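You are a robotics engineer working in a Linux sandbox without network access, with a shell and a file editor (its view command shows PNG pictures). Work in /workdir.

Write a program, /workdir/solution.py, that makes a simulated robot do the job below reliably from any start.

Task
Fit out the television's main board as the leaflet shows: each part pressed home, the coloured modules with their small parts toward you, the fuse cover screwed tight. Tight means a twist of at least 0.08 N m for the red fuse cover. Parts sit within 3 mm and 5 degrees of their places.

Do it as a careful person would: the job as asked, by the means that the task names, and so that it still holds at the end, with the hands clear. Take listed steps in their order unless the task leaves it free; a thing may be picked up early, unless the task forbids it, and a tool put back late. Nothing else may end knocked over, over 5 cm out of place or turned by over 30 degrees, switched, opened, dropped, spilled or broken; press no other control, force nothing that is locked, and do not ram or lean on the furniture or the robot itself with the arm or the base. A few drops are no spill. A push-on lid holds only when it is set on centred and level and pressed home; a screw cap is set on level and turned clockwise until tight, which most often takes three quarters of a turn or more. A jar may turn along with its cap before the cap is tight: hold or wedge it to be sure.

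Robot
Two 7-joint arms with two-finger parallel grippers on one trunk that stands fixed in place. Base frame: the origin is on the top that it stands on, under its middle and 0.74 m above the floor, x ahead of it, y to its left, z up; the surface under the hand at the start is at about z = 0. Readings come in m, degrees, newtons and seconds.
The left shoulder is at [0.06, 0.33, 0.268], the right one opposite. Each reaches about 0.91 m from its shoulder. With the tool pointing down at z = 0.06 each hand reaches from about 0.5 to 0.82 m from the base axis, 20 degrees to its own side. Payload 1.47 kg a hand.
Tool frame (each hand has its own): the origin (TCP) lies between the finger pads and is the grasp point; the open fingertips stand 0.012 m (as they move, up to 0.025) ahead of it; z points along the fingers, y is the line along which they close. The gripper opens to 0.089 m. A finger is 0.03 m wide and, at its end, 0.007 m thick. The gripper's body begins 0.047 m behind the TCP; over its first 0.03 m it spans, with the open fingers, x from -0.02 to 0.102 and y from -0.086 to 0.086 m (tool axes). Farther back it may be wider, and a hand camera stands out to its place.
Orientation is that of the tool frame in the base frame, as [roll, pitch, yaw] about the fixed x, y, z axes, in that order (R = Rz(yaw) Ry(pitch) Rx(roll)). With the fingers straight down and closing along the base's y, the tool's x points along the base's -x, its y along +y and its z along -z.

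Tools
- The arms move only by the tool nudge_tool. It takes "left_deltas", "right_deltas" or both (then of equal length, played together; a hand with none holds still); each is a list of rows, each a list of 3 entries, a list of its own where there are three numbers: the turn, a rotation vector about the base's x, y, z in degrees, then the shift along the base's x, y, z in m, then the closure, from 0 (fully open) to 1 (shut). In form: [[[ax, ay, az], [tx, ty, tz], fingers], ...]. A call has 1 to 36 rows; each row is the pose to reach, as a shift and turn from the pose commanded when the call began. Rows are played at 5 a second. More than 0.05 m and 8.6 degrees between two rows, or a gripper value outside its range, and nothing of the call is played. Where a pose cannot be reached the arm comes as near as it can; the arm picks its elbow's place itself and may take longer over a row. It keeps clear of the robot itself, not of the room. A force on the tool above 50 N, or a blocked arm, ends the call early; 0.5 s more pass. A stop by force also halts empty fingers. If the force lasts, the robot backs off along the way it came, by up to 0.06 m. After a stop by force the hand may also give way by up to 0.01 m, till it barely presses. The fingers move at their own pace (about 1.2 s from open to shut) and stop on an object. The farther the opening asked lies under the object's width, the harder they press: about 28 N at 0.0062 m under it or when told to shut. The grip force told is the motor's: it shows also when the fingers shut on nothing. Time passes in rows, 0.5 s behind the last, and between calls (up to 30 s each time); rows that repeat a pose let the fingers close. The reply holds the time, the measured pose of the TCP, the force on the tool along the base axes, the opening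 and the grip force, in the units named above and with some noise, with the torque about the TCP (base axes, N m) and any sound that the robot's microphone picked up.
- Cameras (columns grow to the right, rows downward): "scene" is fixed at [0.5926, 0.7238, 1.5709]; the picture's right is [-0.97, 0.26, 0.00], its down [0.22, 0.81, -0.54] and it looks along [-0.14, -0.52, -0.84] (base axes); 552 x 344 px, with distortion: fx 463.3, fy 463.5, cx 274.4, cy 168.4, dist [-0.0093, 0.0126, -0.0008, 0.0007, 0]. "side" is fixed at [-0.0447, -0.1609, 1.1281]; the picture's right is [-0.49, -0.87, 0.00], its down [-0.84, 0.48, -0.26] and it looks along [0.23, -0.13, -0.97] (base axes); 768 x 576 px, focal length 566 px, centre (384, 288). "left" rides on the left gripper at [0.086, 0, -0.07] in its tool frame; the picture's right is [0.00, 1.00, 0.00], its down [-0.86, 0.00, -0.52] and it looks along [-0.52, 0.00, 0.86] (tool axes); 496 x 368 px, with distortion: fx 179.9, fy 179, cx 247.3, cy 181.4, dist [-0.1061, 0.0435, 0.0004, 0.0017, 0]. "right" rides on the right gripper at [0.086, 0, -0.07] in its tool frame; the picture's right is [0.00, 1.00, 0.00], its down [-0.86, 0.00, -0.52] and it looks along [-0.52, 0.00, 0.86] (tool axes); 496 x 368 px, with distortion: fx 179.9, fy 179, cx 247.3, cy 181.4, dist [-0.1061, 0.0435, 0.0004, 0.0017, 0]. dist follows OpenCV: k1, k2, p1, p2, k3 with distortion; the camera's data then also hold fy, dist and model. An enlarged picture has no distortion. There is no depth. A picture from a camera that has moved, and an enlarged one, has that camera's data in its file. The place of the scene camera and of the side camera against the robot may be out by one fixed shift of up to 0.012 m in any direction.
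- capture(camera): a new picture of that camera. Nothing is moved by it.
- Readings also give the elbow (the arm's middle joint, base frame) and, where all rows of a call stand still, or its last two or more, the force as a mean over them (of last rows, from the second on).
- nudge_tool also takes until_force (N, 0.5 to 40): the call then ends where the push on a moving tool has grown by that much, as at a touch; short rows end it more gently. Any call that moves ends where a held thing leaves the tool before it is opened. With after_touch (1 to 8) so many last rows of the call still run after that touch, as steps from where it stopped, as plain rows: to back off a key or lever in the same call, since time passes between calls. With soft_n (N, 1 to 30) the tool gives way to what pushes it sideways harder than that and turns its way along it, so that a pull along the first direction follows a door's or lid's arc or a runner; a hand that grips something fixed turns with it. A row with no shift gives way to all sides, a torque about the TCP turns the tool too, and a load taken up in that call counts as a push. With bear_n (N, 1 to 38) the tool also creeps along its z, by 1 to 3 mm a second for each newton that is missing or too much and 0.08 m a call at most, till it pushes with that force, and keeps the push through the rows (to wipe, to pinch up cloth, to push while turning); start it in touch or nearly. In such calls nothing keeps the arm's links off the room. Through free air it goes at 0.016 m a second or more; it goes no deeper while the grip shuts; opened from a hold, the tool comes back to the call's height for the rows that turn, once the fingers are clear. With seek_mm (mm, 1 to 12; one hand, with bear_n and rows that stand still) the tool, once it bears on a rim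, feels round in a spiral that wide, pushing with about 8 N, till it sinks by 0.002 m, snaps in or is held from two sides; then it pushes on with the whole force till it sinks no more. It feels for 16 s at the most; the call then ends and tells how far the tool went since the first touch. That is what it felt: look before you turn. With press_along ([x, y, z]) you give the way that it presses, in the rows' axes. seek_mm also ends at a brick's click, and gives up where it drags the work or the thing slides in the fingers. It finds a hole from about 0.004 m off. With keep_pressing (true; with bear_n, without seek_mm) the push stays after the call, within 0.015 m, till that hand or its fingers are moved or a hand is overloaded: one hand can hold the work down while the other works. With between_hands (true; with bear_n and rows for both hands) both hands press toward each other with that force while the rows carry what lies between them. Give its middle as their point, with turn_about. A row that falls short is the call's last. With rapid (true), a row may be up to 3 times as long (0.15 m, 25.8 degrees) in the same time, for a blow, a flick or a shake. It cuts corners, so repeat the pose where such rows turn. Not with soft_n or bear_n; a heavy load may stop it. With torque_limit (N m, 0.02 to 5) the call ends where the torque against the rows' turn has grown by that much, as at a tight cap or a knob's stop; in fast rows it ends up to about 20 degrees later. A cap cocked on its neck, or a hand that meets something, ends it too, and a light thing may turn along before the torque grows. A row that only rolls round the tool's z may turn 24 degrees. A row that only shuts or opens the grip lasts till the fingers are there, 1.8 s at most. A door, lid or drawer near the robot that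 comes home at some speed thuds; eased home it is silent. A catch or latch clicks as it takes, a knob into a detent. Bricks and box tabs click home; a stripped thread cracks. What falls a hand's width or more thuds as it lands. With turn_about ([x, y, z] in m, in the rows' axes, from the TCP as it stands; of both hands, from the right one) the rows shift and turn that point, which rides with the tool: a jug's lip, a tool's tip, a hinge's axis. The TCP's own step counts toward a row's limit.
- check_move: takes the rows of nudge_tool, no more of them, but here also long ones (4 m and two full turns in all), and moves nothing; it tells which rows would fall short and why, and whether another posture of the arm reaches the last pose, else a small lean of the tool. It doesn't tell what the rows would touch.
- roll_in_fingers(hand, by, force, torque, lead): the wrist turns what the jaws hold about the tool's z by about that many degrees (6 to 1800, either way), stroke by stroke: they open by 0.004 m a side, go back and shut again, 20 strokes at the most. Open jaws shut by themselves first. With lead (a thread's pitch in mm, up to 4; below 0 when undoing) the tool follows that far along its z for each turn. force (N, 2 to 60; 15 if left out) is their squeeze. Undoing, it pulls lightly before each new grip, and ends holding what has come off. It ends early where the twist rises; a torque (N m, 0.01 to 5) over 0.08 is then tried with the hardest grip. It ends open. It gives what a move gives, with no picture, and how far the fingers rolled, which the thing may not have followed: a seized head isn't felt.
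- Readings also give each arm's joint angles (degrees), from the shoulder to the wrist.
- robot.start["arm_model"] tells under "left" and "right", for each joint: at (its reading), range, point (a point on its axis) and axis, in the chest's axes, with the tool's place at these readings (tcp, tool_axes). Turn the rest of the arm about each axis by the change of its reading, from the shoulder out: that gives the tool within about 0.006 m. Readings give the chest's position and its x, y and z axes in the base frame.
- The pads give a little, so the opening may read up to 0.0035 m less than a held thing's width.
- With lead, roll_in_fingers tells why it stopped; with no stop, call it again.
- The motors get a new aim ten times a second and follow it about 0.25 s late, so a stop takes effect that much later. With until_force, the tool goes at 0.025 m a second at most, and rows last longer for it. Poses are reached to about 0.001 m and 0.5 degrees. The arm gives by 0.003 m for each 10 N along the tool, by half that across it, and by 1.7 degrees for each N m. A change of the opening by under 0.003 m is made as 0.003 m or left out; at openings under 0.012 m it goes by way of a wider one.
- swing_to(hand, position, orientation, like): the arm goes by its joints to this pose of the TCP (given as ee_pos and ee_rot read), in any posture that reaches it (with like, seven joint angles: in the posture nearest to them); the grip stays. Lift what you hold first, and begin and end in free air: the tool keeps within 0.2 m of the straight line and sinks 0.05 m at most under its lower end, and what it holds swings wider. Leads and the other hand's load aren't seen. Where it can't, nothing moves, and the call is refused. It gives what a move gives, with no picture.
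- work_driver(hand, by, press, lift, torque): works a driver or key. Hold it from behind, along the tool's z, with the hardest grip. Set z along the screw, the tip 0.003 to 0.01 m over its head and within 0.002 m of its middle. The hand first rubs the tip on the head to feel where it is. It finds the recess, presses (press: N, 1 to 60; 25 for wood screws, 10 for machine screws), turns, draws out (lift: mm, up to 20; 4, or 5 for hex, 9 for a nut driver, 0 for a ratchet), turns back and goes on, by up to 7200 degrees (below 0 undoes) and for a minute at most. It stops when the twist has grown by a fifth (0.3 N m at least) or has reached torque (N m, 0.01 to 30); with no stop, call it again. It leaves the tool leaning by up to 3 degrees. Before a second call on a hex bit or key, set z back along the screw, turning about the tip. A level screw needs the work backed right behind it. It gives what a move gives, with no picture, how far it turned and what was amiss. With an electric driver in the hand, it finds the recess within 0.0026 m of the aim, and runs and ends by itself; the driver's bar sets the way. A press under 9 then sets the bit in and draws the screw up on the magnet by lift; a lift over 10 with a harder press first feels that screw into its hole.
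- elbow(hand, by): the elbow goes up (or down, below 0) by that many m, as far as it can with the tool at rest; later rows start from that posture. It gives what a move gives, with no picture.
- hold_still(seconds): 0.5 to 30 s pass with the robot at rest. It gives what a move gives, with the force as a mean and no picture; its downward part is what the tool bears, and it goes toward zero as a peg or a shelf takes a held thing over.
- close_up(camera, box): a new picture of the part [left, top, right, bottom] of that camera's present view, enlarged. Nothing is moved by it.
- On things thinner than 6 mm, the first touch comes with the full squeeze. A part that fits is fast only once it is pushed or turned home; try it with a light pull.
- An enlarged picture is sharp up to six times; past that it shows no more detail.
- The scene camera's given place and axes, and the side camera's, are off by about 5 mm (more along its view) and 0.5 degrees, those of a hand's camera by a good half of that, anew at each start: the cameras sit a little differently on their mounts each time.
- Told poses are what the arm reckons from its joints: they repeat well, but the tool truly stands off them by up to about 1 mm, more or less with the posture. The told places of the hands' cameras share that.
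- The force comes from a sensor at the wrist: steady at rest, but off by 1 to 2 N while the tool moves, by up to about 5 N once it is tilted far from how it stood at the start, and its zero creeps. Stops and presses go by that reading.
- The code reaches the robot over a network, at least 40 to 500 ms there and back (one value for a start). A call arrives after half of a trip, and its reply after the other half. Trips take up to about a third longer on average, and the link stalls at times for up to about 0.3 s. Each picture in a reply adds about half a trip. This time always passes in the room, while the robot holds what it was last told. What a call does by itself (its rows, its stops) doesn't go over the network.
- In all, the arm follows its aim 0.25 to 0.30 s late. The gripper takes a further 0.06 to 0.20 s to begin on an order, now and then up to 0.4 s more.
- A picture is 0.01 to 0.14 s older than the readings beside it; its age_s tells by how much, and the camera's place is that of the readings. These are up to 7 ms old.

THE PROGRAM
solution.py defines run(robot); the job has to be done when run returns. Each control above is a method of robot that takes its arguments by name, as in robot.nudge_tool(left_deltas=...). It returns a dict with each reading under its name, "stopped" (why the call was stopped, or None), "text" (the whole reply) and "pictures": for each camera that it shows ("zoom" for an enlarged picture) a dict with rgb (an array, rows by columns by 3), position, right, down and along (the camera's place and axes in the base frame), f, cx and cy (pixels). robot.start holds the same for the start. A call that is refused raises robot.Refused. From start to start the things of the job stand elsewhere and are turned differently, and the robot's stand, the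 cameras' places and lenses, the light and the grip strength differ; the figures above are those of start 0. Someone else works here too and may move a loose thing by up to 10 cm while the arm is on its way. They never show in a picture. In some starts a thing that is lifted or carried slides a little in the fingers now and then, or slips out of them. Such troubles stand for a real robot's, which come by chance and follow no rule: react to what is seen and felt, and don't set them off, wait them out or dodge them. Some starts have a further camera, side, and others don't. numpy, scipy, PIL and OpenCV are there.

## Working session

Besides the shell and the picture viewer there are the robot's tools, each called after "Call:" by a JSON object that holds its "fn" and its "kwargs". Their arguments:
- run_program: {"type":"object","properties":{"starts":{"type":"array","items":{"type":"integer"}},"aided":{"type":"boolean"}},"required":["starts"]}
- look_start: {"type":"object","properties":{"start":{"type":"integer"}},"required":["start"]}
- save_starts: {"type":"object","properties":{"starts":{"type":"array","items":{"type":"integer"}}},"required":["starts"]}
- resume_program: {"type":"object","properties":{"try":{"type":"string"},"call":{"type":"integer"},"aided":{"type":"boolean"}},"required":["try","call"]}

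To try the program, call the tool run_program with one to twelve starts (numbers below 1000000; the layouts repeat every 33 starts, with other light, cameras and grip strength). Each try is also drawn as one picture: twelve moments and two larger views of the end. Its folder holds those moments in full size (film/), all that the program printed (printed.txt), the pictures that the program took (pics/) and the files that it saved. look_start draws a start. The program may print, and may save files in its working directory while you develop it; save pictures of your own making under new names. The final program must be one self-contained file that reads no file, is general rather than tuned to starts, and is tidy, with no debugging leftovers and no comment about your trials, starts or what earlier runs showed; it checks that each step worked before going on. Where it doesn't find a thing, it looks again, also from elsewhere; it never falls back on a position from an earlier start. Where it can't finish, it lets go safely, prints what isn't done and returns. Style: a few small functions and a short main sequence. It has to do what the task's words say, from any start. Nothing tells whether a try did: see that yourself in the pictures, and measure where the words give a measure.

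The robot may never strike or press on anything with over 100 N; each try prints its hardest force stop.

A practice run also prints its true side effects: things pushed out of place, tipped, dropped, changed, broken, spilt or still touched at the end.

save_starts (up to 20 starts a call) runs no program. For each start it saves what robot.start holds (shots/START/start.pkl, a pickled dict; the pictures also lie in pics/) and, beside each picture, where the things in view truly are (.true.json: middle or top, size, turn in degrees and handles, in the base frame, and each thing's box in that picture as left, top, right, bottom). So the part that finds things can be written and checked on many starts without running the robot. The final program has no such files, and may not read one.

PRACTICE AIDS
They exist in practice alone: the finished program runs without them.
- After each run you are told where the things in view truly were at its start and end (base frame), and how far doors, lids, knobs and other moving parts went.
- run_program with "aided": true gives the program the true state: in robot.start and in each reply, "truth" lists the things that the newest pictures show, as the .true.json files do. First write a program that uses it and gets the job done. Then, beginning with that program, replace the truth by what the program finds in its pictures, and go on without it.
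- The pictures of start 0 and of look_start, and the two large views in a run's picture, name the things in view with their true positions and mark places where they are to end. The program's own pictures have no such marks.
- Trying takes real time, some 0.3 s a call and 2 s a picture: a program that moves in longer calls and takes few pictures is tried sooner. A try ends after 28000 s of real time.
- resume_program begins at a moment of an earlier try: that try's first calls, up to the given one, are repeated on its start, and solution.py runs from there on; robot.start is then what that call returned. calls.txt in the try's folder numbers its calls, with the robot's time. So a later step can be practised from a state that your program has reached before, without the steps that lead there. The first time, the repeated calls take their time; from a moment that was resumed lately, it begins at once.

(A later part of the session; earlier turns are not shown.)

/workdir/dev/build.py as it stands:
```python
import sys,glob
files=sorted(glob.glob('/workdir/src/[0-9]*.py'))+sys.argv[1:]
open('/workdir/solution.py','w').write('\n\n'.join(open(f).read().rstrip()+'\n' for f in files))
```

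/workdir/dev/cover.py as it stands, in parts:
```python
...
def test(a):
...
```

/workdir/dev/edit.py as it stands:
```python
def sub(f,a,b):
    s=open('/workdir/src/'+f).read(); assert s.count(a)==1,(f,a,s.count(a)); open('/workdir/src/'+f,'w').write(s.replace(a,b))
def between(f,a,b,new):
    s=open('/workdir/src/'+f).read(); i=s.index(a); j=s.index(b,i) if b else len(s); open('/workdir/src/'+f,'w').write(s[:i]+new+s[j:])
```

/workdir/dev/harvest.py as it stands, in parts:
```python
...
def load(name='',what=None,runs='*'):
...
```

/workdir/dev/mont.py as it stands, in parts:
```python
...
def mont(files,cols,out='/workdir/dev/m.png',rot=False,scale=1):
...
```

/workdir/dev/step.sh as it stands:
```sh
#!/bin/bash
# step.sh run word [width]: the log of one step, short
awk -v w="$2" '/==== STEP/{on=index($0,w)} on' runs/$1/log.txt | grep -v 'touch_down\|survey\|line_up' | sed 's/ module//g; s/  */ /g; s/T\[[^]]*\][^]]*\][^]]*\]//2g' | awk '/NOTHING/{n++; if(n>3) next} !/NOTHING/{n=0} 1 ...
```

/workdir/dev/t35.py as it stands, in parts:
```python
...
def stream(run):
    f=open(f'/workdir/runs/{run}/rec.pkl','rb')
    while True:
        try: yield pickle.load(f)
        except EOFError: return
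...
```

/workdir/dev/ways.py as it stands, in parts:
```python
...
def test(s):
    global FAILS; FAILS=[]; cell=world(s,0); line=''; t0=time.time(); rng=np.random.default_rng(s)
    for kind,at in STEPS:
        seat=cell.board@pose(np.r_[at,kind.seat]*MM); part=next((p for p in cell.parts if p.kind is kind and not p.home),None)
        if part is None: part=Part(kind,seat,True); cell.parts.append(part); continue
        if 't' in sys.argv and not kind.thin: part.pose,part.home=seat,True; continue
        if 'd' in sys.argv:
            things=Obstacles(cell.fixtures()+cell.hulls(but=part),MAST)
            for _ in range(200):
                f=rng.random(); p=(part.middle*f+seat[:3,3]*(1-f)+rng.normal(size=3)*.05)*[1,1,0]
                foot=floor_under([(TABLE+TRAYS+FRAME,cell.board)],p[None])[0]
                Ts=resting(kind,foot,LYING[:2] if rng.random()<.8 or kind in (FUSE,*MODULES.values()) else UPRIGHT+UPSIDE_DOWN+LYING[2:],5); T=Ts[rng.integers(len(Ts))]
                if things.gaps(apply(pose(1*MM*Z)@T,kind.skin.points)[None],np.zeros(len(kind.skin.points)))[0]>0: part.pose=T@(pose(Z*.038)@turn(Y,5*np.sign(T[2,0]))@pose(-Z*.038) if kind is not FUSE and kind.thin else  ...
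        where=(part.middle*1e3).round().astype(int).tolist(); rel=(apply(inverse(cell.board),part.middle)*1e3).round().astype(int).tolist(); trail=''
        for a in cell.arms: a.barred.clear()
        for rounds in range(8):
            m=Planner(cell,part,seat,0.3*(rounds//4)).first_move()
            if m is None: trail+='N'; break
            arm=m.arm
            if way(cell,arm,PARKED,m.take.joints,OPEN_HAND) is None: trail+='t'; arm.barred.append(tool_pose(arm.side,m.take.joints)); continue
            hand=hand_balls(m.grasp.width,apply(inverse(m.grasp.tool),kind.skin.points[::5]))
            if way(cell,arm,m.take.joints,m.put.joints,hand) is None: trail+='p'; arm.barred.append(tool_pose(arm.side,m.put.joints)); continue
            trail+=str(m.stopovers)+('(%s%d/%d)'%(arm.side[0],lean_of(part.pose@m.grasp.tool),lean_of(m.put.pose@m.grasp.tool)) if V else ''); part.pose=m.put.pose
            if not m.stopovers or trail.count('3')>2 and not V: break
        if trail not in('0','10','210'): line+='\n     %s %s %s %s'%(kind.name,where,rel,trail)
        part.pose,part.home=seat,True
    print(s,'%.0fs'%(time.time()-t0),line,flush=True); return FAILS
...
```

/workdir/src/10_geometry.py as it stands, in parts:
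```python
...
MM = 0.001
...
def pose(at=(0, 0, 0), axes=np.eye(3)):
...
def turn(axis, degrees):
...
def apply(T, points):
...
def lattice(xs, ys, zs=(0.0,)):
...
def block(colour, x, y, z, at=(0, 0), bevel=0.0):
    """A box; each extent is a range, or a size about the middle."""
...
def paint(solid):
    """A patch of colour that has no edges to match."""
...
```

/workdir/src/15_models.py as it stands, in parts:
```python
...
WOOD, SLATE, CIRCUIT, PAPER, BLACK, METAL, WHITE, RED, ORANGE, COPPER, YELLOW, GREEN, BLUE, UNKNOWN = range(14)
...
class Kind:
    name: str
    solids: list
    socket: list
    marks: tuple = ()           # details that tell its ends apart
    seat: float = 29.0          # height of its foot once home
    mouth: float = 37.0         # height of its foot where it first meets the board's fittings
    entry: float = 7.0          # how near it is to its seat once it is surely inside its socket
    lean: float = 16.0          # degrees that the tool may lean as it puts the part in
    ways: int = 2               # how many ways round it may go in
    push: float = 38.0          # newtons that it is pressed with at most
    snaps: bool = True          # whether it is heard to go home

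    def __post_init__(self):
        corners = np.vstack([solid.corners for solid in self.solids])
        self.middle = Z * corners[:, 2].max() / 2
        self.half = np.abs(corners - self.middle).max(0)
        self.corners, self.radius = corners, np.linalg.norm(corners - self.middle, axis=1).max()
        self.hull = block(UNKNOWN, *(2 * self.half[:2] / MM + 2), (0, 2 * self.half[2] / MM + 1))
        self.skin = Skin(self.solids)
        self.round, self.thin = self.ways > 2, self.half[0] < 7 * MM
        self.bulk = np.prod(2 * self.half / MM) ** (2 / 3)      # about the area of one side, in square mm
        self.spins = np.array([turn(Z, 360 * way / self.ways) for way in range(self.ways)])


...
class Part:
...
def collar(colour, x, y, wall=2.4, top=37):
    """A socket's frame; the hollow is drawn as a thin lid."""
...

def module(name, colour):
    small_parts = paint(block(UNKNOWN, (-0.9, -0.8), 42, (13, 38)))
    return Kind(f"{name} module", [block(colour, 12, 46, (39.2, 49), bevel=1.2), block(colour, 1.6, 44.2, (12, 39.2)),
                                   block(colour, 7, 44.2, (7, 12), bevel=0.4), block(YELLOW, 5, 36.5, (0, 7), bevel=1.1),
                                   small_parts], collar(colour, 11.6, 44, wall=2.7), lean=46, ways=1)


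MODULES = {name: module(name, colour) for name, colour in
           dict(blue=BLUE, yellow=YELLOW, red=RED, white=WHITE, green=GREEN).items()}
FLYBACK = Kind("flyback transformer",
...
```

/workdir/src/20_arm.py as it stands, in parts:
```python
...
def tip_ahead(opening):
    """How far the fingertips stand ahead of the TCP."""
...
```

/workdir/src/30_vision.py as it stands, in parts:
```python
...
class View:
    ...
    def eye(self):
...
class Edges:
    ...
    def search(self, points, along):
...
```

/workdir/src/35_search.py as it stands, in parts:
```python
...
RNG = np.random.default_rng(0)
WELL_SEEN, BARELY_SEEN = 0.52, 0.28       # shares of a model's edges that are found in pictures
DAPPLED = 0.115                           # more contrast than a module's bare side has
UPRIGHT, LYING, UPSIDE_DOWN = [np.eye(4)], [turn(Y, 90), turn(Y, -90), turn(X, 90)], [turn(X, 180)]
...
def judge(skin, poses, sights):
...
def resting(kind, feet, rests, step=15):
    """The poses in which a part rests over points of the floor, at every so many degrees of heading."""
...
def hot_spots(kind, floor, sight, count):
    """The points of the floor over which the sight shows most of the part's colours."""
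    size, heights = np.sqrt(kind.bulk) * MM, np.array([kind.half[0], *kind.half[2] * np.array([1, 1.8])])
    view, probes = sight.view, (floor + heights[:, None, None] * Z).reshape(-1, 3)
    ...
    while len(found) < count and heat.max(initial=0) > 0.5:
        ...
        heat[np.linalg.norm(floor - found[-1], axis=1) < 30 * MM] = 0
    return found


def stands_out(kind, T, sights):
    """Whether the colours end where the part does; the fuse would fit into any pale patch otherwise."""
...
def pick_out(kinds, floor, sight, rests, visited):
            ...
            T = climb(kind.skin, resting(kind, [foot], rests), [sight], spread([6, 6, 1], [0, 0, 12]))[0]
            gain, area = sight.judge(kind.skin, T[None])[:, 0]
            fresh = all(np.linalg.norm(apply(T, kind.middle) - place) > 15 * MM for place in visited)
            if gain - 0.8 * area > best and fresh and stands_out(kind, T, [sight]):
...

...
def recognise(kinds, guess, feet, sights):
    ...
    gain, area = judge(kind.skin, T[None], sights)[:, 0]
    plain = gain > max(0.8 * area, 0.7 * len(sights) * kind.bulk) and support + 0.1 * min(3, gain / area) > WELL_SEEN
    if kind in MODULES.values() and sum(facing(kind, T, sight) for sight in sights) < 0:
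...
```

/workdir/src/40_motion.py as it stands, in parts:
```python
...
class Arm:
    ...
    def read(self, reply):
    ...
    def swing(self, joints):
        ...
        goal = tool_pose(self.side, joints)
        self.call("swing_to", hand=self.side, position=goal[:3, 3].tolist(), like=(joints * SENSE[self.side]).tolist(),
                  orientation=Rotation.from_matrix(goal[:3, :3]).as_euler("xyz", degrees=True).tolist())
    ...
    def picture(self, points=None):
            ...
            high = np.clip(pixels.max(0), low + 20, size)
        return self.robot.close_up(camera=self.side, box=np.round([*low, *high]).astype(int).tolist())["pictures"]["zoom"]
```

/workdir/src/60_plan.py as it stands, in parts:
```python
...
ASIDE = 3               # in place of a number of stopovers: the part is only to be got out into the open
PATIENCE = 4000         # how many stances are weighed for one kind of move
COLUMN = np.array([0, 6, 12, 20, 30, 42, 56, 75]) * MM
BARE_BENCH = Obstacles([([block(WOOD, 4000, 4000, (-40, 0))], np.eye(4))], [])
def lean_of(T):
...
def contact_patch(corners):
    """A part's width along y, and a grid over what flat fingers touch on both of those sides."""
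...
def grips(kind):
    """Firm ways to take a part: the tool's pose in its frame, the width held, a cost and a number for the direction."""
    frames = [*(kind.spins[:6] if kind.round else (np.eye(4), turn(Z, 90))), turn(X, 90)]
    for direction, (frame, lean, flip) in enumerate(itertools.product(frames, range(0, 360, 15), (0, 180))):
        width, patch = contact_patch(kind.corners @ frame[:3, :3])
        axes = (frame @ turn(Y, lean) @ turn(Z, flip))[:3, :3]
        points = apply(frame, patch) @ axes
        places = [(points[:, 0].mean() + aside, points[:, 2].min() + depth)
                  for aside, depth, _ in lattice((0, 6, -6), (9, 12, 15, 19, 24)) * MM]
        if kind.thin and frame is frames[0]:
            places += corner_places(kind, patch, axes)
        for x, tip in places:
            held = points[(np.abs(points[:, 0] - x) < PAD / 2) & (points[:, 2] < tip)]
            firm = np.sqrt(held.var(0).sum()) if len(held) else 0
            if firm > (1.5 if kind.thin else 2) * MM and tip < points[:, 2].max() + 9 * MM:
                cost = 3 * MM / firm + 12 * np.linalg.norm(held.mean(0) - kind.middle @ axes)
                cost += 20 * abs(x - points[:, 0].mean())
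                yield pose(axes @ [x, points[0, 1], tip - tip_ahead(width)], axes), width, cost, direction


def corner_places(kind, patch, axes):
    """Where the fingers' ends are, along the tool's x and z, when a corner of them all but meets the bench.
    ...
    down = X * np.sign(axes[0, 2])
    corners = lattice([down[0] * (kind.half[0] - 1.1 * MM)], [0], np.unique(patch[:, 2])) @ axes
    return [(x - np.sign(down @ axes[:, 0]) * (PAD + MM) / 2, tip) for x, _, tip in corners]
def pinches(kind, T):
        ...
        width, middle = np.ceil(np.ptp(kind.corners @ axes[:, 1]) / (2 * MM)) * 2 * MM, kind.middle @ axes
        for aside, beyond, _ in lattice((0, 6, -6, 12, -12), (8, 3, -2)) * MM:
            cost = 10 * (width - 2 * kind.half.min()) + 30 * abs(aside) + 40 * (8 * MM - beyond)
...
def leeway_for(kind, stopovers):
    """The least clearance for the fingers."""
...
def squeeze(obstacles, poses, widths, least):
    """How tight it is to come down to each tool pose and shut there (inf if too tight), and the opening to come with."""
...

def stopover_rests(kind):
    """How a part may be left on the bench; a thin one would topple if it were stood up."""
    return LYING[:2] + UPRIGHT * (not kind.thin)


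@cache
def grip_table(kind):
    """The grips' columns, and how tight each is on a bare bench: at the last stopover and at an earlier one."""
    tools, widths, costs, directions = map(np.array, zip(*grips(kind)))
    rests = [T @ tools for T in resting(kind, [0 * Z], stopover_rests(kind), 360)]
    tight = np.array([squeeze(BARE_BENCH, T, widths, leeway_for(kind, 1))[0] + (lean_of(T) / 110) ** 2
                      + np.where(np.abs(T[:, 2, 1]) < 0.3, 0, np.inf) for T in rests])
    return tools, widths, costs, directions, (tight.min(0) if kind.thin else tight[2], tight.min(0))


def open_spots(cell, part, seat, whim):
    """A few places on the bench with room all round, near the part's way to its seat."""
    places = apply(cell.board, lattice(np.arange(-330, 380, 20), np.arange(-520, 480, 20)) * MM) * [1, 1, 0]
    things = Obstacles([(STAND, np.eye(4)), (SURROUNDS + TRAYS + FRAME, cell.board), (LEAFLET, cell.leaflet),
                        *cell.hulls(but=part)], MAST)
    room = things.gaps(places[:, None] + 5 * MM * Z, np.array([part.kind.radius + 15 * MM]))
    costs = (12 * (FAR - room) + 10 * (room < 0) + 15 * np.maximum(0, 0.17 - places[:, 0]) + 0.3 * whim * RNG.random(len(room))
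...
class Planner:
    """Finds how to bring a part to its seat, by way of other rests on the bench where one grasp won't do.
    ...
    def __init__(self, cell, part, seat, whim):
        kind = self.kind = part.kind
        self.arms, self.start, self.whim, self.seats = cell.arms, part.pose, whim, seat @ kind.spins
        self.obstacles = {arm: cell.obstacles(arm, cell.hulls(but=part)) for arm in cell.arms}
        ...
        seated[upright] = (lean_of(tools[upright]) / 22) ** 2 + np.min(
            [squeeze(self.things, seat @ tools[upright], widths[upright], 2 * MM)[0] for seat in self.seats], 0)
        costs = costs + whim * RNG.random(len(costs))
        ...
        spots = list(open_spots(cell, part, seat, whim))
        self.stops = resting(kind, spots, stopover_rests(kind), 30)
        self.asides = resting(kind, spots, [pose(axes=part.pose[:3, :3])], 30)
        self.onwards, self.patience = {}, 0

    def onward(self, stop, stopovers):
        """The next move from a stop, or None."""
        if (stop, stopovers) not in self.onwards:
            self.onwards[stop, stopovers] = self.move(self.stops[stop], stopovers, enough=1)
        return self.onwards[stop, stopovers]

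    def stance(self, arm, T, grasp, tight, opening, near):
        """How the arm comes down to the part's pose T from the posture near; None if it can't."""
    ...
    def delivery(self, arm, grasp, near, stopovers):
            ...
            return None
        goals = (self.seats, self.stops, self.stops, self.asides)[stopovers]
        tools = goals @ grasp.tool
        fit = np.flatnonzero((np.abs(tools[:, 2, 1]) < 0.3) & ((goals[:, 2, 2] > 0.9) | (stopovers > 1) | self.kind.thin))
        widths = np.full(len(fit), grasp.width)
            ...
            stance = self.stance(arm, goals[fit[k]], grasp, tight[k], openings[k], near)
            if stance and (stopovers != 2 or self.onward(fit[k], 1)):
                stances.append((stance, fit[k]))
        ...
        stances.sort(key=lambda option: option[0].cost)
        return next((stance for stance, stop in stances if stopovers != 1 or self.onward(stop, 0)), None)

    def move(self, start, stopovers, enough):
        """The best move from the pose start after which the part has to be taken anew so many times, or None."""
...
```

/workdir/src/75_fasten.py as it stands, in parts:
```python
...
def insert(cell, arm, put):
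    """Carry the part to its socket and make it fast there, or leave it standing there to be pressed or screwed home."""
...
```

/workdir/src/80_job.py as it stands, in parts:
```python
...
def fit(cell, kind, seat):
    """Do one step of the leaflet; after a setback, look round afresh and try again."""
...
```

View /workdir/start0/pics/000_scene.png

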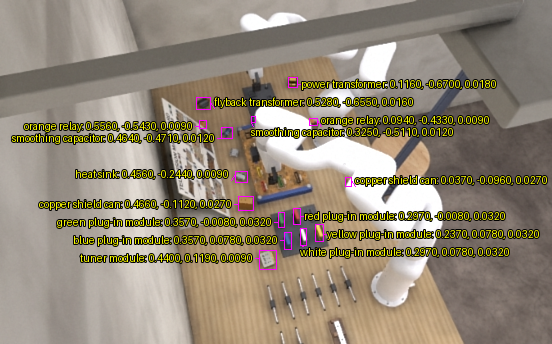

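```bash
cd /workdir; export OMP_NUM_THREADS=1; cat > dev/t55.py <<'E'
# t55.py run x y lo hi: pictures of a run that show the point best
from core import *
run=sys.argv[1]; p=np.array([float(sys.argv[2]),float(sys.argv[3]),10])*MM; lo,hi=int(sys.argv[4]),int(sys.argv[5]); out=[]
f=open(f'/workdir/runs/{run}/rec.pkl','rb'); n=-1
while True:
    try: name,kw,r=pickle.load(f)
    except EOFError: break
    n+=1
    if lo<=n<=hi and name=='close_up' and not isinstance(r,str):
        z=r['pictures']['zoom']; im=cv2.imdecode(z['rgb'],1); l=np.array([z['right'],z['down'],z['along']])@(p-z['position']); uv=l[:2]/l[2]*z['f']+[z['cx'],z['cy']]
        if l[2]>0 and (uv>20).all() and (uv<np.array(im.shape[1::-1])-20).all():
            im=im[...,::-1].copy(); cv2.circle(im,tuple(uv.astype(int).tolist()),int(.04/l[2]*z['f']),(255,0,255),1); cv2.putText(im,str(n),(5,20),0,.7,(0,255,0),2); out.append((l[2],im))
out.sort(key=lambda o:o[0]); print(len(out)); K=int(sys.argv[6]) if len(sys.argv)>6 else 2
ims=[cv2.resize(im,None,fx=500/max(im.shape),fy=500/max(im.shape),interpolation=cv2.INTER_AREA) for _,im in out[:K]]; mont(ims,2)
E
python3 dev/t55.py 026_start427 385 450 850 1300 2
```

```text
0Traceback (most recent call last):
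  File "/workdir/dev/t55.py", line 14, in <module>
    ims=[cv2.resize(im,None,fx=500/max(im.shape),fy=500/max(im.shape),interpolation=cv2.INTER_AREA) for _,im in out[:K]]; mont(ims,2)
                                                                                                                          ~~~~^^^^^^^
  File "/workdir/dev/mont.py", line 11, in mont
    h=max(t.shape[0] for t in T); w=max(t.shape[1] for t in T)
ValueError: max() iterable argument is empty
```

View /workdir/dev/m.png

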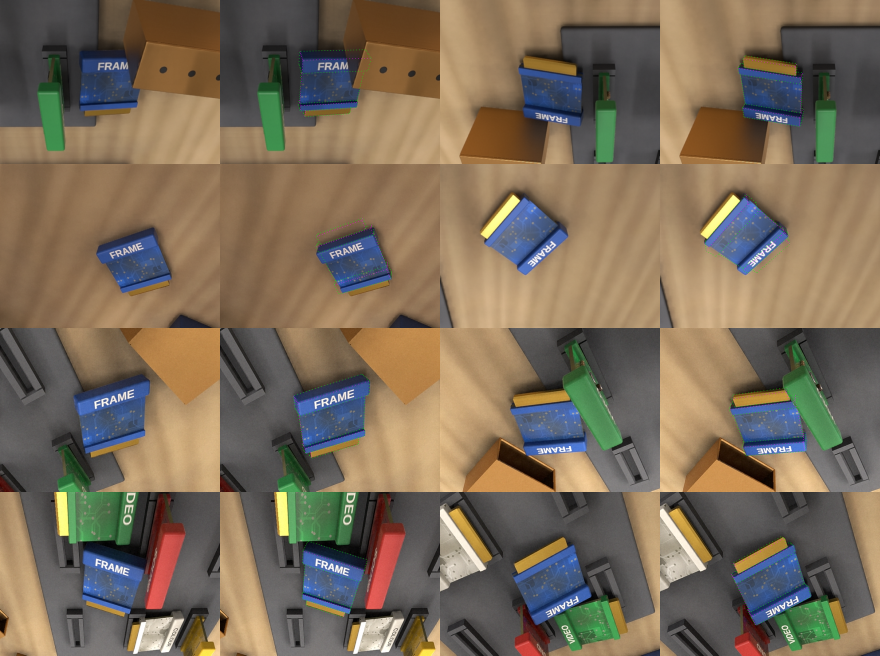

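```bash
cd /workdir; export OMP_NUM_THREADS=1; cat > dev/t56.py <<'E'
# top-down mosaic (board frame) of the area left of the rack, from a run's pictures
from core import *
import re
ims=[]
for run in sys.argv[1:]:
    B=np.array([float(v) for v in re.search(r'locate_bench\S* \[([^\]]*)\]',open(f'/workdir/runs/{run}/log.txt').read())[1].split()])*MM
    xs,ys=np.arange(300,-260,-1.25),np.arange(900,380,-1.25); G=np.stack([*np.meshgrid(xs,ys,indexing='ij'),np.full((len(xs),len(ys)),4)],-1)*MM+B*[1,1,0]
    best=np.full(G.shape[:2],1e9); out=np.zeros((*G.shape[:2],3),np.uint8)
    f=open(f'/workdir/runs/{run}/rec.pkl','rb'); n=-1
    while True:
        try: name,kw,r=pickle.load(f)
        except EOFError: break
        n+=1
        if name=='close_up' and not isinstance(r,str):
            z=r['pictures']['zoom']; l=(G-z['position'])@np.array([z['right'],z['down'],z['along']]).T; im=None; uv=l[...,:2]/l[...,2:]*z['f']+[z['cx'],z['cy']]
            im=cv2.imdecode(z['rgb'],1); ok=(l[...,2]>0)&(uv>2).all(-1)&(uv<np.array([im.shape[1]-2,im.shape[0]*.8])).all(-1); d=np.linalg.norm(l,axis=-1); ok&=d<best
            if ok.any(): out[ok]=cv2.remap(im,uv.astype(np.float32),None,cv2.INTER_LINEAR)[ok][:,::-1]; best[ok]=d[ok]
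    for x in range(-200,301,100): cv2.putText(out,str(x),(0,int((300-x)/1.25)+4),0,.35,(0,255,0))
    for y in range(400,901,100): cv2.putText(out,str(y),(int((900-y)/1.25)-10,440),0,.35,(0,255,0))
    ims.append(out)
mont(ims,2)
E
timeout 400 python3 dev/t56.py 026_start427 026_start418
```

```text
(no output)
```

View /workdir/dev/m.png

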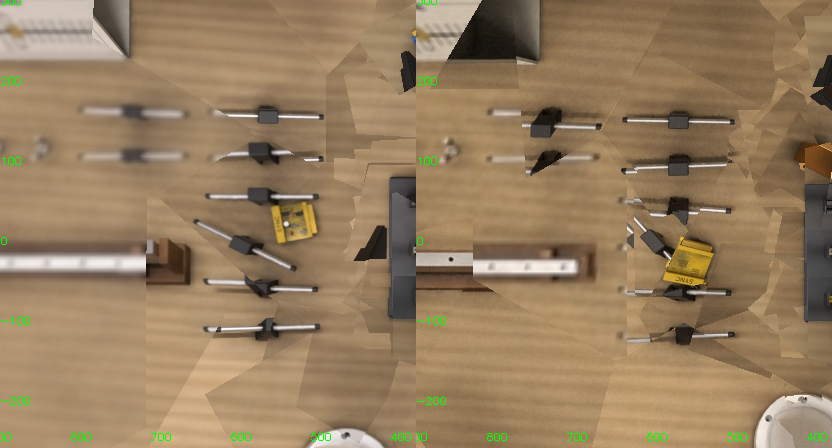

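```bash
cd /workdir; for a in "398 fuse" "401 fuse" "418 fuse" "423 fuse"; do set -- $a; echo "--- $a"; dev/step.sh 026_start$1 $2 160 | sed -n '/DROP/,$p' | grep -v FORGET | head -14; done
```

```text
--- 398 fuse
1154 1813 DROP mode 2 fuse at [ -60.1 -277.8 332. ]
1155 1814 . nudge_tool None ['heard: thud, thud']
1156 1815 SETBACK the fuse slipped out of the fingers
1176 1851 inspect fuse [ 229 -367 3] -> [ 229.1 -367.3 3.1] z[96 28 0] y[ 28 -96 0] T[long f [-0.9 -0.3 0.1] -74.0 90 [0.0, 0.006]] (fus:0.56)
1185 1862 inspect(2s) fuse [ 229 -367 3] -> [ 229.4 -367.4 3.5] z[96 28 0] y[ 28 -96 0] T[long f [-0.6 -0.4 0.5] -74.0 90 [0.0, 0.006]] (fus:0.50 fus*:0.49)
1185 1862 first_move right stopovers 0 cost 6.4 lean 60/30 w 6.3 open 20/20 tool [23.8 0. 42. ] to [293.4 14.4 29.8]
1200 1890 take sup 0.60 refined [ 0.5 0.6 -0.7 0.1 -0.5 -0.9] opening 6.3
1209 1906 check_hold sup 0.60 0.56 0.57 0.50 change [-1.6 -0.5 -0.4 -0. -1.7 0. ] z[ 0 3 100] T[long f [-0.2 -0.2 1.4] -141.0 2 [0.062, 0.094]]
1213 1911 . nudge_tool stopped in row 6 (right hand): the held thing left the tool; the commanded []
1213 1911 SETBACK the fuse slipped out of the fingers
1234 1938 inspect fuse [366 -49 43] -> NOTHING (fus:0.22 fus*:0.24)
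1244 1952 inspect(2s) fuse [ 599 -151 3] -> NOTHING (fus:0.10 fus*:0.15)
1252 1963 inspect fuse [ 498 -290 18] -> NOTHING (fus:0.27 fus*:0.21)
1485 2296 inspect fuse [287 -2 35] -> [286.9 -0.8 31.6] z[-92 38 0] y[38 92 0] T[long f [-0.1 -0.8 0.6] 67.0 90 [0.028, 0.034]] (fus:0.65)
--- 401 fuse
1207 2042 DROP mode 2 fuse at [ -20.1 -147.5 169. ]
1208 2044 . nudge_tool None ['heard: thud']
1209 2046 SETBACK the fuse slipped out of the fingers
1223 2065 inspect capacitor [ 493 -457 13] -> [ 493.3 -456.8 13. ] z[-78 -62 1] y[-62 78 0] T[smooth [ 0.3 -0.8 1. ] -51.0 90 [0.0, 0.024]] (cap:0.48 cap*:0.48)
1238 2085 inspect fuse [ 342 -190 31] -> NOTHING (fus:0.21 fus*:0.17)
1247 2099 inspect fuse [ 295 -136 46] -> NOTHING ()
1280 2149 inspect fuse [ 492 -523 20] -> NOTHING (fus:0.25 fus*:0.24)
1579 2586 inspect capacitor [ 493 -457 13] -> [ 493.3 -456.8 13. ] z[-78 -63 1] y[-63 78 0] T[smooth [ 0.3 -0.8 1. ] -51.0 90 [0.0, 0.024]] (cap:0.54)
1593 2605 inspect fuse [ 295 -136 46] -> NOTHING ()
1608 2626 inspect fuse [ 480 -536 17] -> NOTHING (fus:0.25 fus*:0.34)
1608 2626 SETBACK no fuse is to be found
1622 2646 inspect(3s) power tra [ 525 -312 20] -> [ 523.9 -312.5 19.4] z[23 97 -1] y[ 97 -23 1] T[power [ 0.9 -0.5 1.4] 167.0 90 [0.0, 0.036]] (fly:0.22 pow:0.5
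1630 2659 inspect(4s) heat sink [ 422 -537 8] -> [ 422.7 -536.8 9.8] z[-89 -46 -2] y[-46 89 -1] T[heat s [0.7 0.2 0.8] -61.0 90 [0.0, 0.018]] (tun:0.08 fly:0.23
1649 2689 inspect(4s) heat sink [ 496 -545 9] -> [ 495.8 -544.6 9.8] z[77 64 -1] y[-64 77 0] (hea:0.69 hea:0.58)
--- 418 fuse
1448 2219 DROP mode 3 fuse at [-65. -45.4 158. ]
1450 2222 SETBACK the fuse slipped out of the fingers
1472 2260 inspect fuse [ 244 -136 46] -> NOTHING (fus:0.42 fus*:0.44)
1526 2342 inspect fuse [ 451 -186 18] -> NOTHING (fus:0.44 fus*:0.33)
1550 2377 inspect fuse [209 3 16] -> NOTHING ()
1623 2476 inspect fuse [ 244 -136 46] -> [ 249.4 -112. 31.5] z[ -5 -100 0] y[-100 5 0] T[long f [ 0.4 -1. 0.5] -4.0 90 [0.027, 0.035]] (fus:0.41 fus*:0.41)
1635 2489 inspect fuse [ 249 -112 32] -> NOTHING T[long f [ 0.4 -1. 0.5] -4.0 90 [0.027, 0.035]] (fus:0.57)
1635 2489 SETBACK the fuse isn't where it was
1664 2530 inspect fuse [ 244 -136 46] -> NOTHING (fus:0.49 fus*:0.41)
1676 2544 inspect fuse [ 382 -241 30] -> NOTHING ()
1684 2554 inspect fuse [ 378 -185 29] -> NOTHING ()
1767 2674 inspect heat sink [ 498 -384 10] -> [ 497.6 -383.6 9.8] z[-91 42 1] y[-42 -91 0] T[heat s [-0.4 0.4 0.8] -115.0 90 [0.0, 0.018]] (hea:0.65)
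1776 2685 inspect fuse [ 541 -295 21] -> NOTHING (fus:0.15 fus*:0.15)
1819 2744 inspect fuse [ 244 -136 46] -> NOTHING (fus:0.33 fus*:0.38)
--- 423 fuse
1102 2137 DROP mode 2 fuse at [ -82.4 -236.6 339.3]
1103 2138 . nudge_tool None ['heard: thud']
1104 2140 SETBACK the fuse slipped out of the fingers
1121 2163 inspect(2s) heat sink [ 481 -207 10] -> [ 480.9 -206.5 9.8] z[ 9 100 1] y[100 -9 0] T[heat s [-0.1 0.5 0.8] 175.0 90 [0.0, 0.018]] (hea:0.51 hea*:0.51
1134 2185 inspect fuse [ 223 -179 3] -> NOTHING (fus:0.31 fus*:0.19)
1144 2200 inspect fuse [ 319 -136 4] -> [ 319.5 -136.5 3.6] z[-100 -2 0] y[ -2 100 0] T[long f [-0.5 -0.5 0.6] -89.0 90 [-0.001, 0.007]] (fus:0.49 fus*:0.49)
1154 2216 inspect fuse [ 319 -136 4] -> [ 319.5 -136.1 3.6] z[-100 -2 0] y[ -2 100 0] T[long f [-0.5 -0.1 0.6] -89.0 90 [-0.001, 0.007]] (fus:0.56)
1154 2216 first_move right stopovers 3 cost 1.7 lean 0/0 w 34.0 open 48/48 tool [ 26.5 -11.8 18.4] to [160.7 -45.7 3.2]
1163 2239 SETBACK the fingers didn't close well on the fuse
1186 2272 inspect(2s) capacitor [ 98 -206 13] -> [ 97.7 -206.1 13.1] z[ -7 100 1] y[100 7 0] T[smooth [-0.3 0.9 1.1] -176.0 90 [0.0, 0.024]] (cap:0.65)
1197 2289 inspect(2s) fuse [ 324 -139 4] -> [ 323.4 -139.3 3.6] z[99 11 0] y[ 11 -99 0] T[long f [-0.6 -0.3 0.6] -84.0 90 [-0.001, 0.007]] (fus:0.42 fus*:0.42)
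1205 2300 inspect fuse [ 323 -139 4] -> [ 323.6 -139.1 3.6] z[-99 -12 1] y[-12 99 0] T[long f [-0.4 -0.1 0.6] -84.0 90 [-0.001, 0.007]] (fus:0.48 fus*:0.48)
1205 2300 first_move left stopovers 3 cost 2.4 lean 0/0 w 34.0 open 48/48 tool [26.5 0. 16.2] to [153. -81.4 3.2]
1218 2331 SETBACK the fingers didn't close well on the fuse
```

```bash
cd /workdir; export OMP_NUM_THREADS=1 OPENBLAS_NUM_THREADS=1; timeout 550 python3 dev/t54.py '026*' ; python3 - <<'E'
import pickle,numpy as np
R=pickle.load(open('/tmp/R2.pkl','rb'))
print('TRUE off the nest'); 
for r in R:
    if r[2]=='fuse' and r[7][2]!=23 and r[7][2]!=22 and r[7][2]>8 or r[2]!='fuse' and r[3]>.36: print(*r)
print(len(R))
E
```

```text
TRUE off the nest
start398 1234 None 0.48 -0.3 -5 [-39.49, -245.54, -709.71, -594.29] [366, -67, 30]
start398 1270 fuse 0.3 0.1 31 [-19.81, -21.64, -19.61, 2.63] [277, 17, 44]
start398 1330 None 0.37 0.3 50 [0.0, -16.01, -16.04, -0.13] [383, 277, 9]
start398 1427 None 0.57 0.5 113 [-4.18, -2.72, -6.1, 0.0] [270, -65, 24]
start398 1437 fuse 0.25 0.8 152 [-0.62, -0.35, -3.01, 0.0] [278, 11, 29]
start398 1485 fuse 0.64 1.4 623 [-0.69, -1.31, -2.01, -1.42] [287, -1, 32]
start398 1493 fuse 0.57 1.3 563 [-1.69, -2.01, -2.12, -2.08] [287, -1, 32]
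start398 1542 None 0.38 -1.5 -303 [-490.94, -524.73, -759.36, 0.0] [259, -20, 31]
start398 1550 fuse 0.66 1.2 519 [-1.73, -0.9, -1.82, -2.46] [288, 0, 32]
start398 1558 fuse 0.63 1.0 460 [-2.07, -2.49, -2.68, -2.77] [288, -1, 32]
start401 1289 None 0.4 0.4 40 [-1.44, 0.41, -1.49, -0.04] [422, -106, 45]
start401 1370 None 0.46 0.3 92 [-3.78, -3.06, -9.14, 0.0] [274, -202, 25]
start401 1383 None 0.4 0.0 0 [0.0, -150.51, -365.44, -1025.64] [262, 72, 19]
start401 1498 None 0.39 0.6 148 [-1.68, -0.88, -4.98, 0.0] [273, -215, 25]
start401 1520 None 0.52 -3.2 -175 [-248.43, -316.64, -925.98, -150.26] [294, -82, 24]
start409 907 fuse 0.57 1.0 460 [-1.79, -3.74, -3.13, -2.94] [286, -85, 32]
start409 915 fuse 0.57 1.2 546 [-2.99, -1.73, -2.36, -2.49] [286, -85, 31]
start409 928 fuse 0.5 1.2 510 [-1.13, -3.04, -2.3, -2.59] [286, -85, 32]
start418 1472 None 0.54 0.6 261 [-5.43, -6.68, -2.12, -0.92] [249, -112, 32]
start418 1526 None 0.38 0.0 0 [-7.45, -40.11, -462.95, -1074.99] [445, -202, 5]
start418 1623 None 0.54 0.9 378 [-4.62, -3.53, -0.53, -1.48] [249, -112, 32]
start418 1635 fuse 0.57 0.8 321 [-4.67, -4.99, -2.2, -2.84] [250, -112, 32]
start418 1722 None 0.45 0.3 91 [-4.55, -4.82, -6.35, -9.14] [222, -210, 24]
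start427 1670 None 0.45 -0.3 -5 [-555.8, -37.29, -1280.86, -417.3] [501, -215, 3]
125
```

```bash
cd /workdir/dev; cat > /tmp/e.py <<'E'
from edit import *
f='15_models.py'
between(f,"def module(name, colour):","MODULES =",'''def module(name, colour):
    card, head = block(colour, 1.6, 44.2, (7.5, 48.5)), block(colour, 12, 46, (39.2, 49), bevel=1.2)
    sill, tongue = block(colour, 7, 44.2, (7, 12), bevel=0.4), block(YELLOW, 5, 36.5, (0, 7), bevel=1.1)
    small_parts = paint(block(UNKNOWN, (-0.9, -0.8), 42, (13, 38)))
    return Kind(f"{name} module", [card, head, sill, tongue, small_parts], collar(colour, 11.6, 44, wall=2.7),
                handles=(sill,), lean=46, ways=1)


''')
sub(f,"    seat: float = 29.0 ","    handles: tuple = ()         # what it may be held by besides its widest faces\n    seat: float = 29.0 ")
f='60_plan.py'
between(f,"    frames = [*(kind.spins","        for x, tip in places:",'''    frames = [*(kind.spins[:6] if kind.round else (np.eye(4), turn(Z, 90))), turn(X, 90)]
    holds = [(frame, kind) for frame in frames] + [(np.eye(4), handle) for handle in kind.handles]
    for direction, ((frame, body), lean, flip) in enumerate(itertools.product(holds, range(0, 360, 15), (0, 180))):
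        width, patch = contact_patch(body.corners @ frame[:3, :3])
        axes, way = (turn(Y, lean) @ turn(Z, flip))[:3, :3], frame[:3, :3]
        if body is not kind and axes[2, 2] < -0.3:
            continue
        points, middle = patch @ axes, kind.middle @ way @ axes
        places = [(points[:, 0].mean() + aside, points[:, 2].min() + depth)
                  for aside, depth, _ in lattice((0, 6, -6), (9, 12, 15, 19, 24)) * MM]
        if kind.thin and way[0, 0] > 0.99:
            places += corner_places(body.half[0], patch, axes)
''')
sub(f,"held.mean(0) - kind.middle @ axes)","held.mean(0) - middle)")
sub(f,"yield pose(axes @ [x, points[0, 1], tip - tip_ahead(width)], axes), width, cost, direction",
      "yield frame @ pose(axes @ [x, points[0, 1], tip - tip_ahead(width)], axes), width, cost, direction")
sub(f,"def corner_places(kind, patch, axes):","def corner_places(depth, patch, axes):")
sub(f,"(kind.half[0] - 1.1 * MM)]","(depth - 1.1 * MM)]")
sub(f,"lattice((0, 6, -6, 12, -12), (8, 3, -2)) * MM:","lattice((0, 6, -6, 12, -12), (8, 4, 2) if kind.thin else (8, 3, -2)) * MM:")
between(f,"def stopover_rests(","def open_spots(",'''def stopover_rests(kind):
    """How a part is left on the bench at its last stopover and at an earlier one; thin parts topple from their feet."""
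    if not kind.thin:
        return UPRIGHT, LYING[:2] + UPRIGHT
    return LYING[:2], LYING[:2] if kind.round else UPSIDE_DOWN


@cache
def grip_table(kind):
    """The grips' columns, and how tight each is on a bare bench at either stopover."""
    tools, widths, costs, directions = map(np.array, zip(*grips(kind)))

    def tightness(poses):
        level = np.where(np.abs(poses[:, 2, 1]) < 0.3, 0, np.inf)
        return squeeze(BARE_BENCH, poses, widths, leeway_for(kind, 1))[0] + (lean_of(poses) / 110) ** 2 + level

    return tools, widths, costs, directions, [np.min([tightness(T @ tools) for T in resting(kind, [0 * Z], rests, 360)], 0)
                                              for rests in stopover_rests(kind)]


''')
sub(f,"self.arms, self.start, self.whim, self.seats = cell.arms, part.pose, whim, seat @ kind.spins","self.arms, self.start, self.whim = cell.arms, part.pose, whim")
sub(f,'''[squeeze(self.things, seat @ tools[upright], widths[upright], 2 * MM)[0] for seat in self.seats], 0)''',
      '''[squeeze(self.things, T @ tools[upright], widths[upright], 2 * MM)[0] for T in seat @ kind.spins], 0)''')
between(f,"        self.stops = resting(","        self.onwards, self.patience",'''        self.goals = [seat @ kind.spins, *(resting(kind, spots, rests, 30)
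                                           for rests in (*stopover_rests(kind), [pose(axes=part.pose[:3, :3])]))]
''')
between(f,"    def onward(","    def stance(",'''    def onward(self, stop, stopovers):
        """The next move from one of the goals that leave so many stopovers, or None."""
        if (stop, stopovers) not in self.onwards:
            self.onwards[stop, stopovers] = self.move(self.goals[stopovers][stop], stopovers - 1, enough=1)
        return self.onwards[stop, stopovers]

''')
sub(f,"        goals = (self.seats, self.stops, self.stops, self.asides)[stopovers]\n","        goals = self.goals[stopovers]\n")
sub(f,"np.flatnonzero((np.abs(tools[:, 2, 1]) < 0.3) & ((goals[:, 2, 2] > 0.9) | (stopovers > 1) | self.kind.thin))","np.flatnonzero(np.abs(tools[:, 2, 1]) < 0.3)")
sub(f,"self.onward(fit[k], 1)","self.onward(fit[k], 2)")
sub(f,"self.onward(stop, 0)","self.onward(stop, 1)")
sub(f,"PATIENCE = 4000 ","PATIENCE = 2500 ")
f='35_search.py'
sub(f,"gain > max(0.8 * area, 0.7","gain > max(0.5 * area, 0.7")
between(f,"            gain, area = sight.judge(kind.skin, T[None])[:, 0]\n            fresh","    return found\n\n\n@cache",'''            plainness = sight.judge(kind.skin, T[None])[:, 0] @ [1, -0.4 if kind.thin else -0.8]
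            fresh = all(np.linalg.norm(apply(T, kind.middle) - place) > 15 * MM for place in visited)
            if plainness > best and fresh and stands_out(kind, T, [sight]):
                best, found = plainness, Part(kind, T)
''')
E
PYTHONPATH=. python3 /tmp/e.py; cd ..; export OMP_NUM_THREADS=1 OPENBLAS_NUM_THREADS=1; sed -i 's/LYING\[:2\] if rng.random()<.8 or kind in (FUSE,\*MODULES.values()) else UPRIGHT+UPSIDE_DOWN+LYING\[2:\]/LYING[:2] if rng.random()<(.3 if "u" in sys.argv else .8) or kind is FUSE else UPRIGHT*(not kind.thin)+UPSIDE_DOWN+LYING[2:]/' dev/ways.py
timeout 560 python3 dev/ways.py d t v u 5 3 2 27 2>&1 | awk '/^[0-9]/{printf "\n%s %s:",$1,$2; next} {gsub(/\[[^]]*\] \[/,"["); gsub(/ module/,""); gsub(/^ +/,""); printf " %s;",$0}' | cut -c1-520;  timeout 300 python3 dev/cover.py 0 7 19 30
```

```text
3 23s: blue [104, 226, 25] 1(l45/45)0(l44/45); yellow [118, 23, 23] 3(r0/0)0(l59/29); red [15, 290, 31] 2(l0/0)1(l59/29)0(l44/45); white [-57, 326, 29] 0(r74/15); green [32, 124, 52] 1(l59/30)0(r59/29);
5 53s: blue [121, 372, 23] 0(r45/45); yellow [-25, 198, 23] 0(l45/45); red [59, 221, 23] 3(r15/15)0(l59/29); white [-32, 43, 52] 0(l59/29); green [37, 181, 56] 1(r30/59)t1(r0/0)0(l59/29); fuse [-114, -181, 3] 1(l14/14)0(r59/29);
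2 30s: blue [40, 69, 52] 0(r59/29); yellow [-41, 335, 31] 2(l15/15)1(l30/59)0(l45/45); red [108, 292, 5] 1(l19/14)0(l45/45); white [-125, 251, 23] 1(l29/60)0(r44/45); green [12, 181, 55] 0(l45/45); fuse [-41, -93, 32] 1(l15/15)0(r59/29);
27 28s: blue [94, 302, 24] 1(l45/45)0(l44/45); yellow [127, 40, 23] 2(l30/59)1(l45/44)0(l45/45); red [58, 104, 52] 0(l59/29); white [-21, 324, 29] 1(l29/60)0(l44/45); green [57, 176, 55] 1(l45/45)0(r59/29); fuse [-130, -188, 3] 1(l0/0)0(l59/29);
7 0 55.3 16.5  l0 r0 r0 r2!flyb r1 - l0 l0 l0 l0 r1 r1 r1 r1 r1 r0 - r2!powe
0 0 61.9 17.2  r0 r0 r0 r1 r2!heat - l0 r0 l0 l0 r2!capa r2!capa l1 r1 r2!rela r0 r1!fuse r1
19 0 45.2 16.6  l0 l0 l0 l1 r2!heat - l0 l0 l0 r0 l2!capa l2!capa l1 r2!rela r1 l0 - l1
30 0 45.6 14.6  l0 l0 l0 l1 r1 - l0 l0 l0 l0 l1 r2!capa l2!tune r2!rela l1 l0 - l1
```

```bash
cd /workdir; export OMP_NUM_THREADS=1 OPENBLAS_NUM_THREADS=1; cat runs/023*/log.txt | grep first_move | sed 's/.*first_move//' | awk '{t=$1; if (t !~ /^\(/) {t="(0s)"; s=$3} else s=$4; c[s" "t]++} END{for(k in c) print k, c[k]}' | sort | tr '\n' ';'; cat > /tmp/p2.py <<'E'
import sys,time
L=int(sys.argv[1]); sys.argv=['x']
sys.path.insert(0,'/workdir/dev')
from cover import *
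om=Planner.move
def mv(s,start,st,enough):
    t=time.time(); r=om(s,start,st,enough)
    if start is s.start and st: print(s.kind.name[:5],'opt',st,bool(r),'%.1fs'%(time.time()-t),len(s.onwards),PATIENCE-s.patience,end='; ',flush=True)
    return r
Planner.move=mv
test((L,0))
E
timeout 200 python3 /tmp/p2.py 0
```

```text
0 (0s) 164;1 (0s) 79;1 (2s) 1;1 (3s) 1;2 (0s) 34;2 (2s) 2;3 (0s) 2;flyba opt 1 True 0.7s 2 110; heat  opt 1 False 0.0s 0 2; heat  opt 2 True 1.0s 4 102; capac opt 1 False 0.0s 0 8; capac opt 2 True 0.9s 3 124; capac opt 1 False 0.0s 0 2; capac opt 2 True 1.2s 5 127; tuner opt 1 True 0.6s 2 83; relay opt 1 True 0.3s 1 37; relay opt 1 False 0.0s 0 0; relay opt 2 True 0.6s 4 81; fuse  opt 1 True 0.9s 2 96; power opt 1 True 0.5s 1 68; 0 0 48.9 13.7  r0 r0 r0 r1 r2!heat - l0 r0 l0 l0 r2!capa r2!capa l1 r1 r2!rela r0 r1!fuse r1
```

```bash
cd /workdir; python3 dev/build.py dev/hooks.py dev/keep.py; rm -f runs/02[0-4]*/rec.pkl
```

```text
(no output)
```

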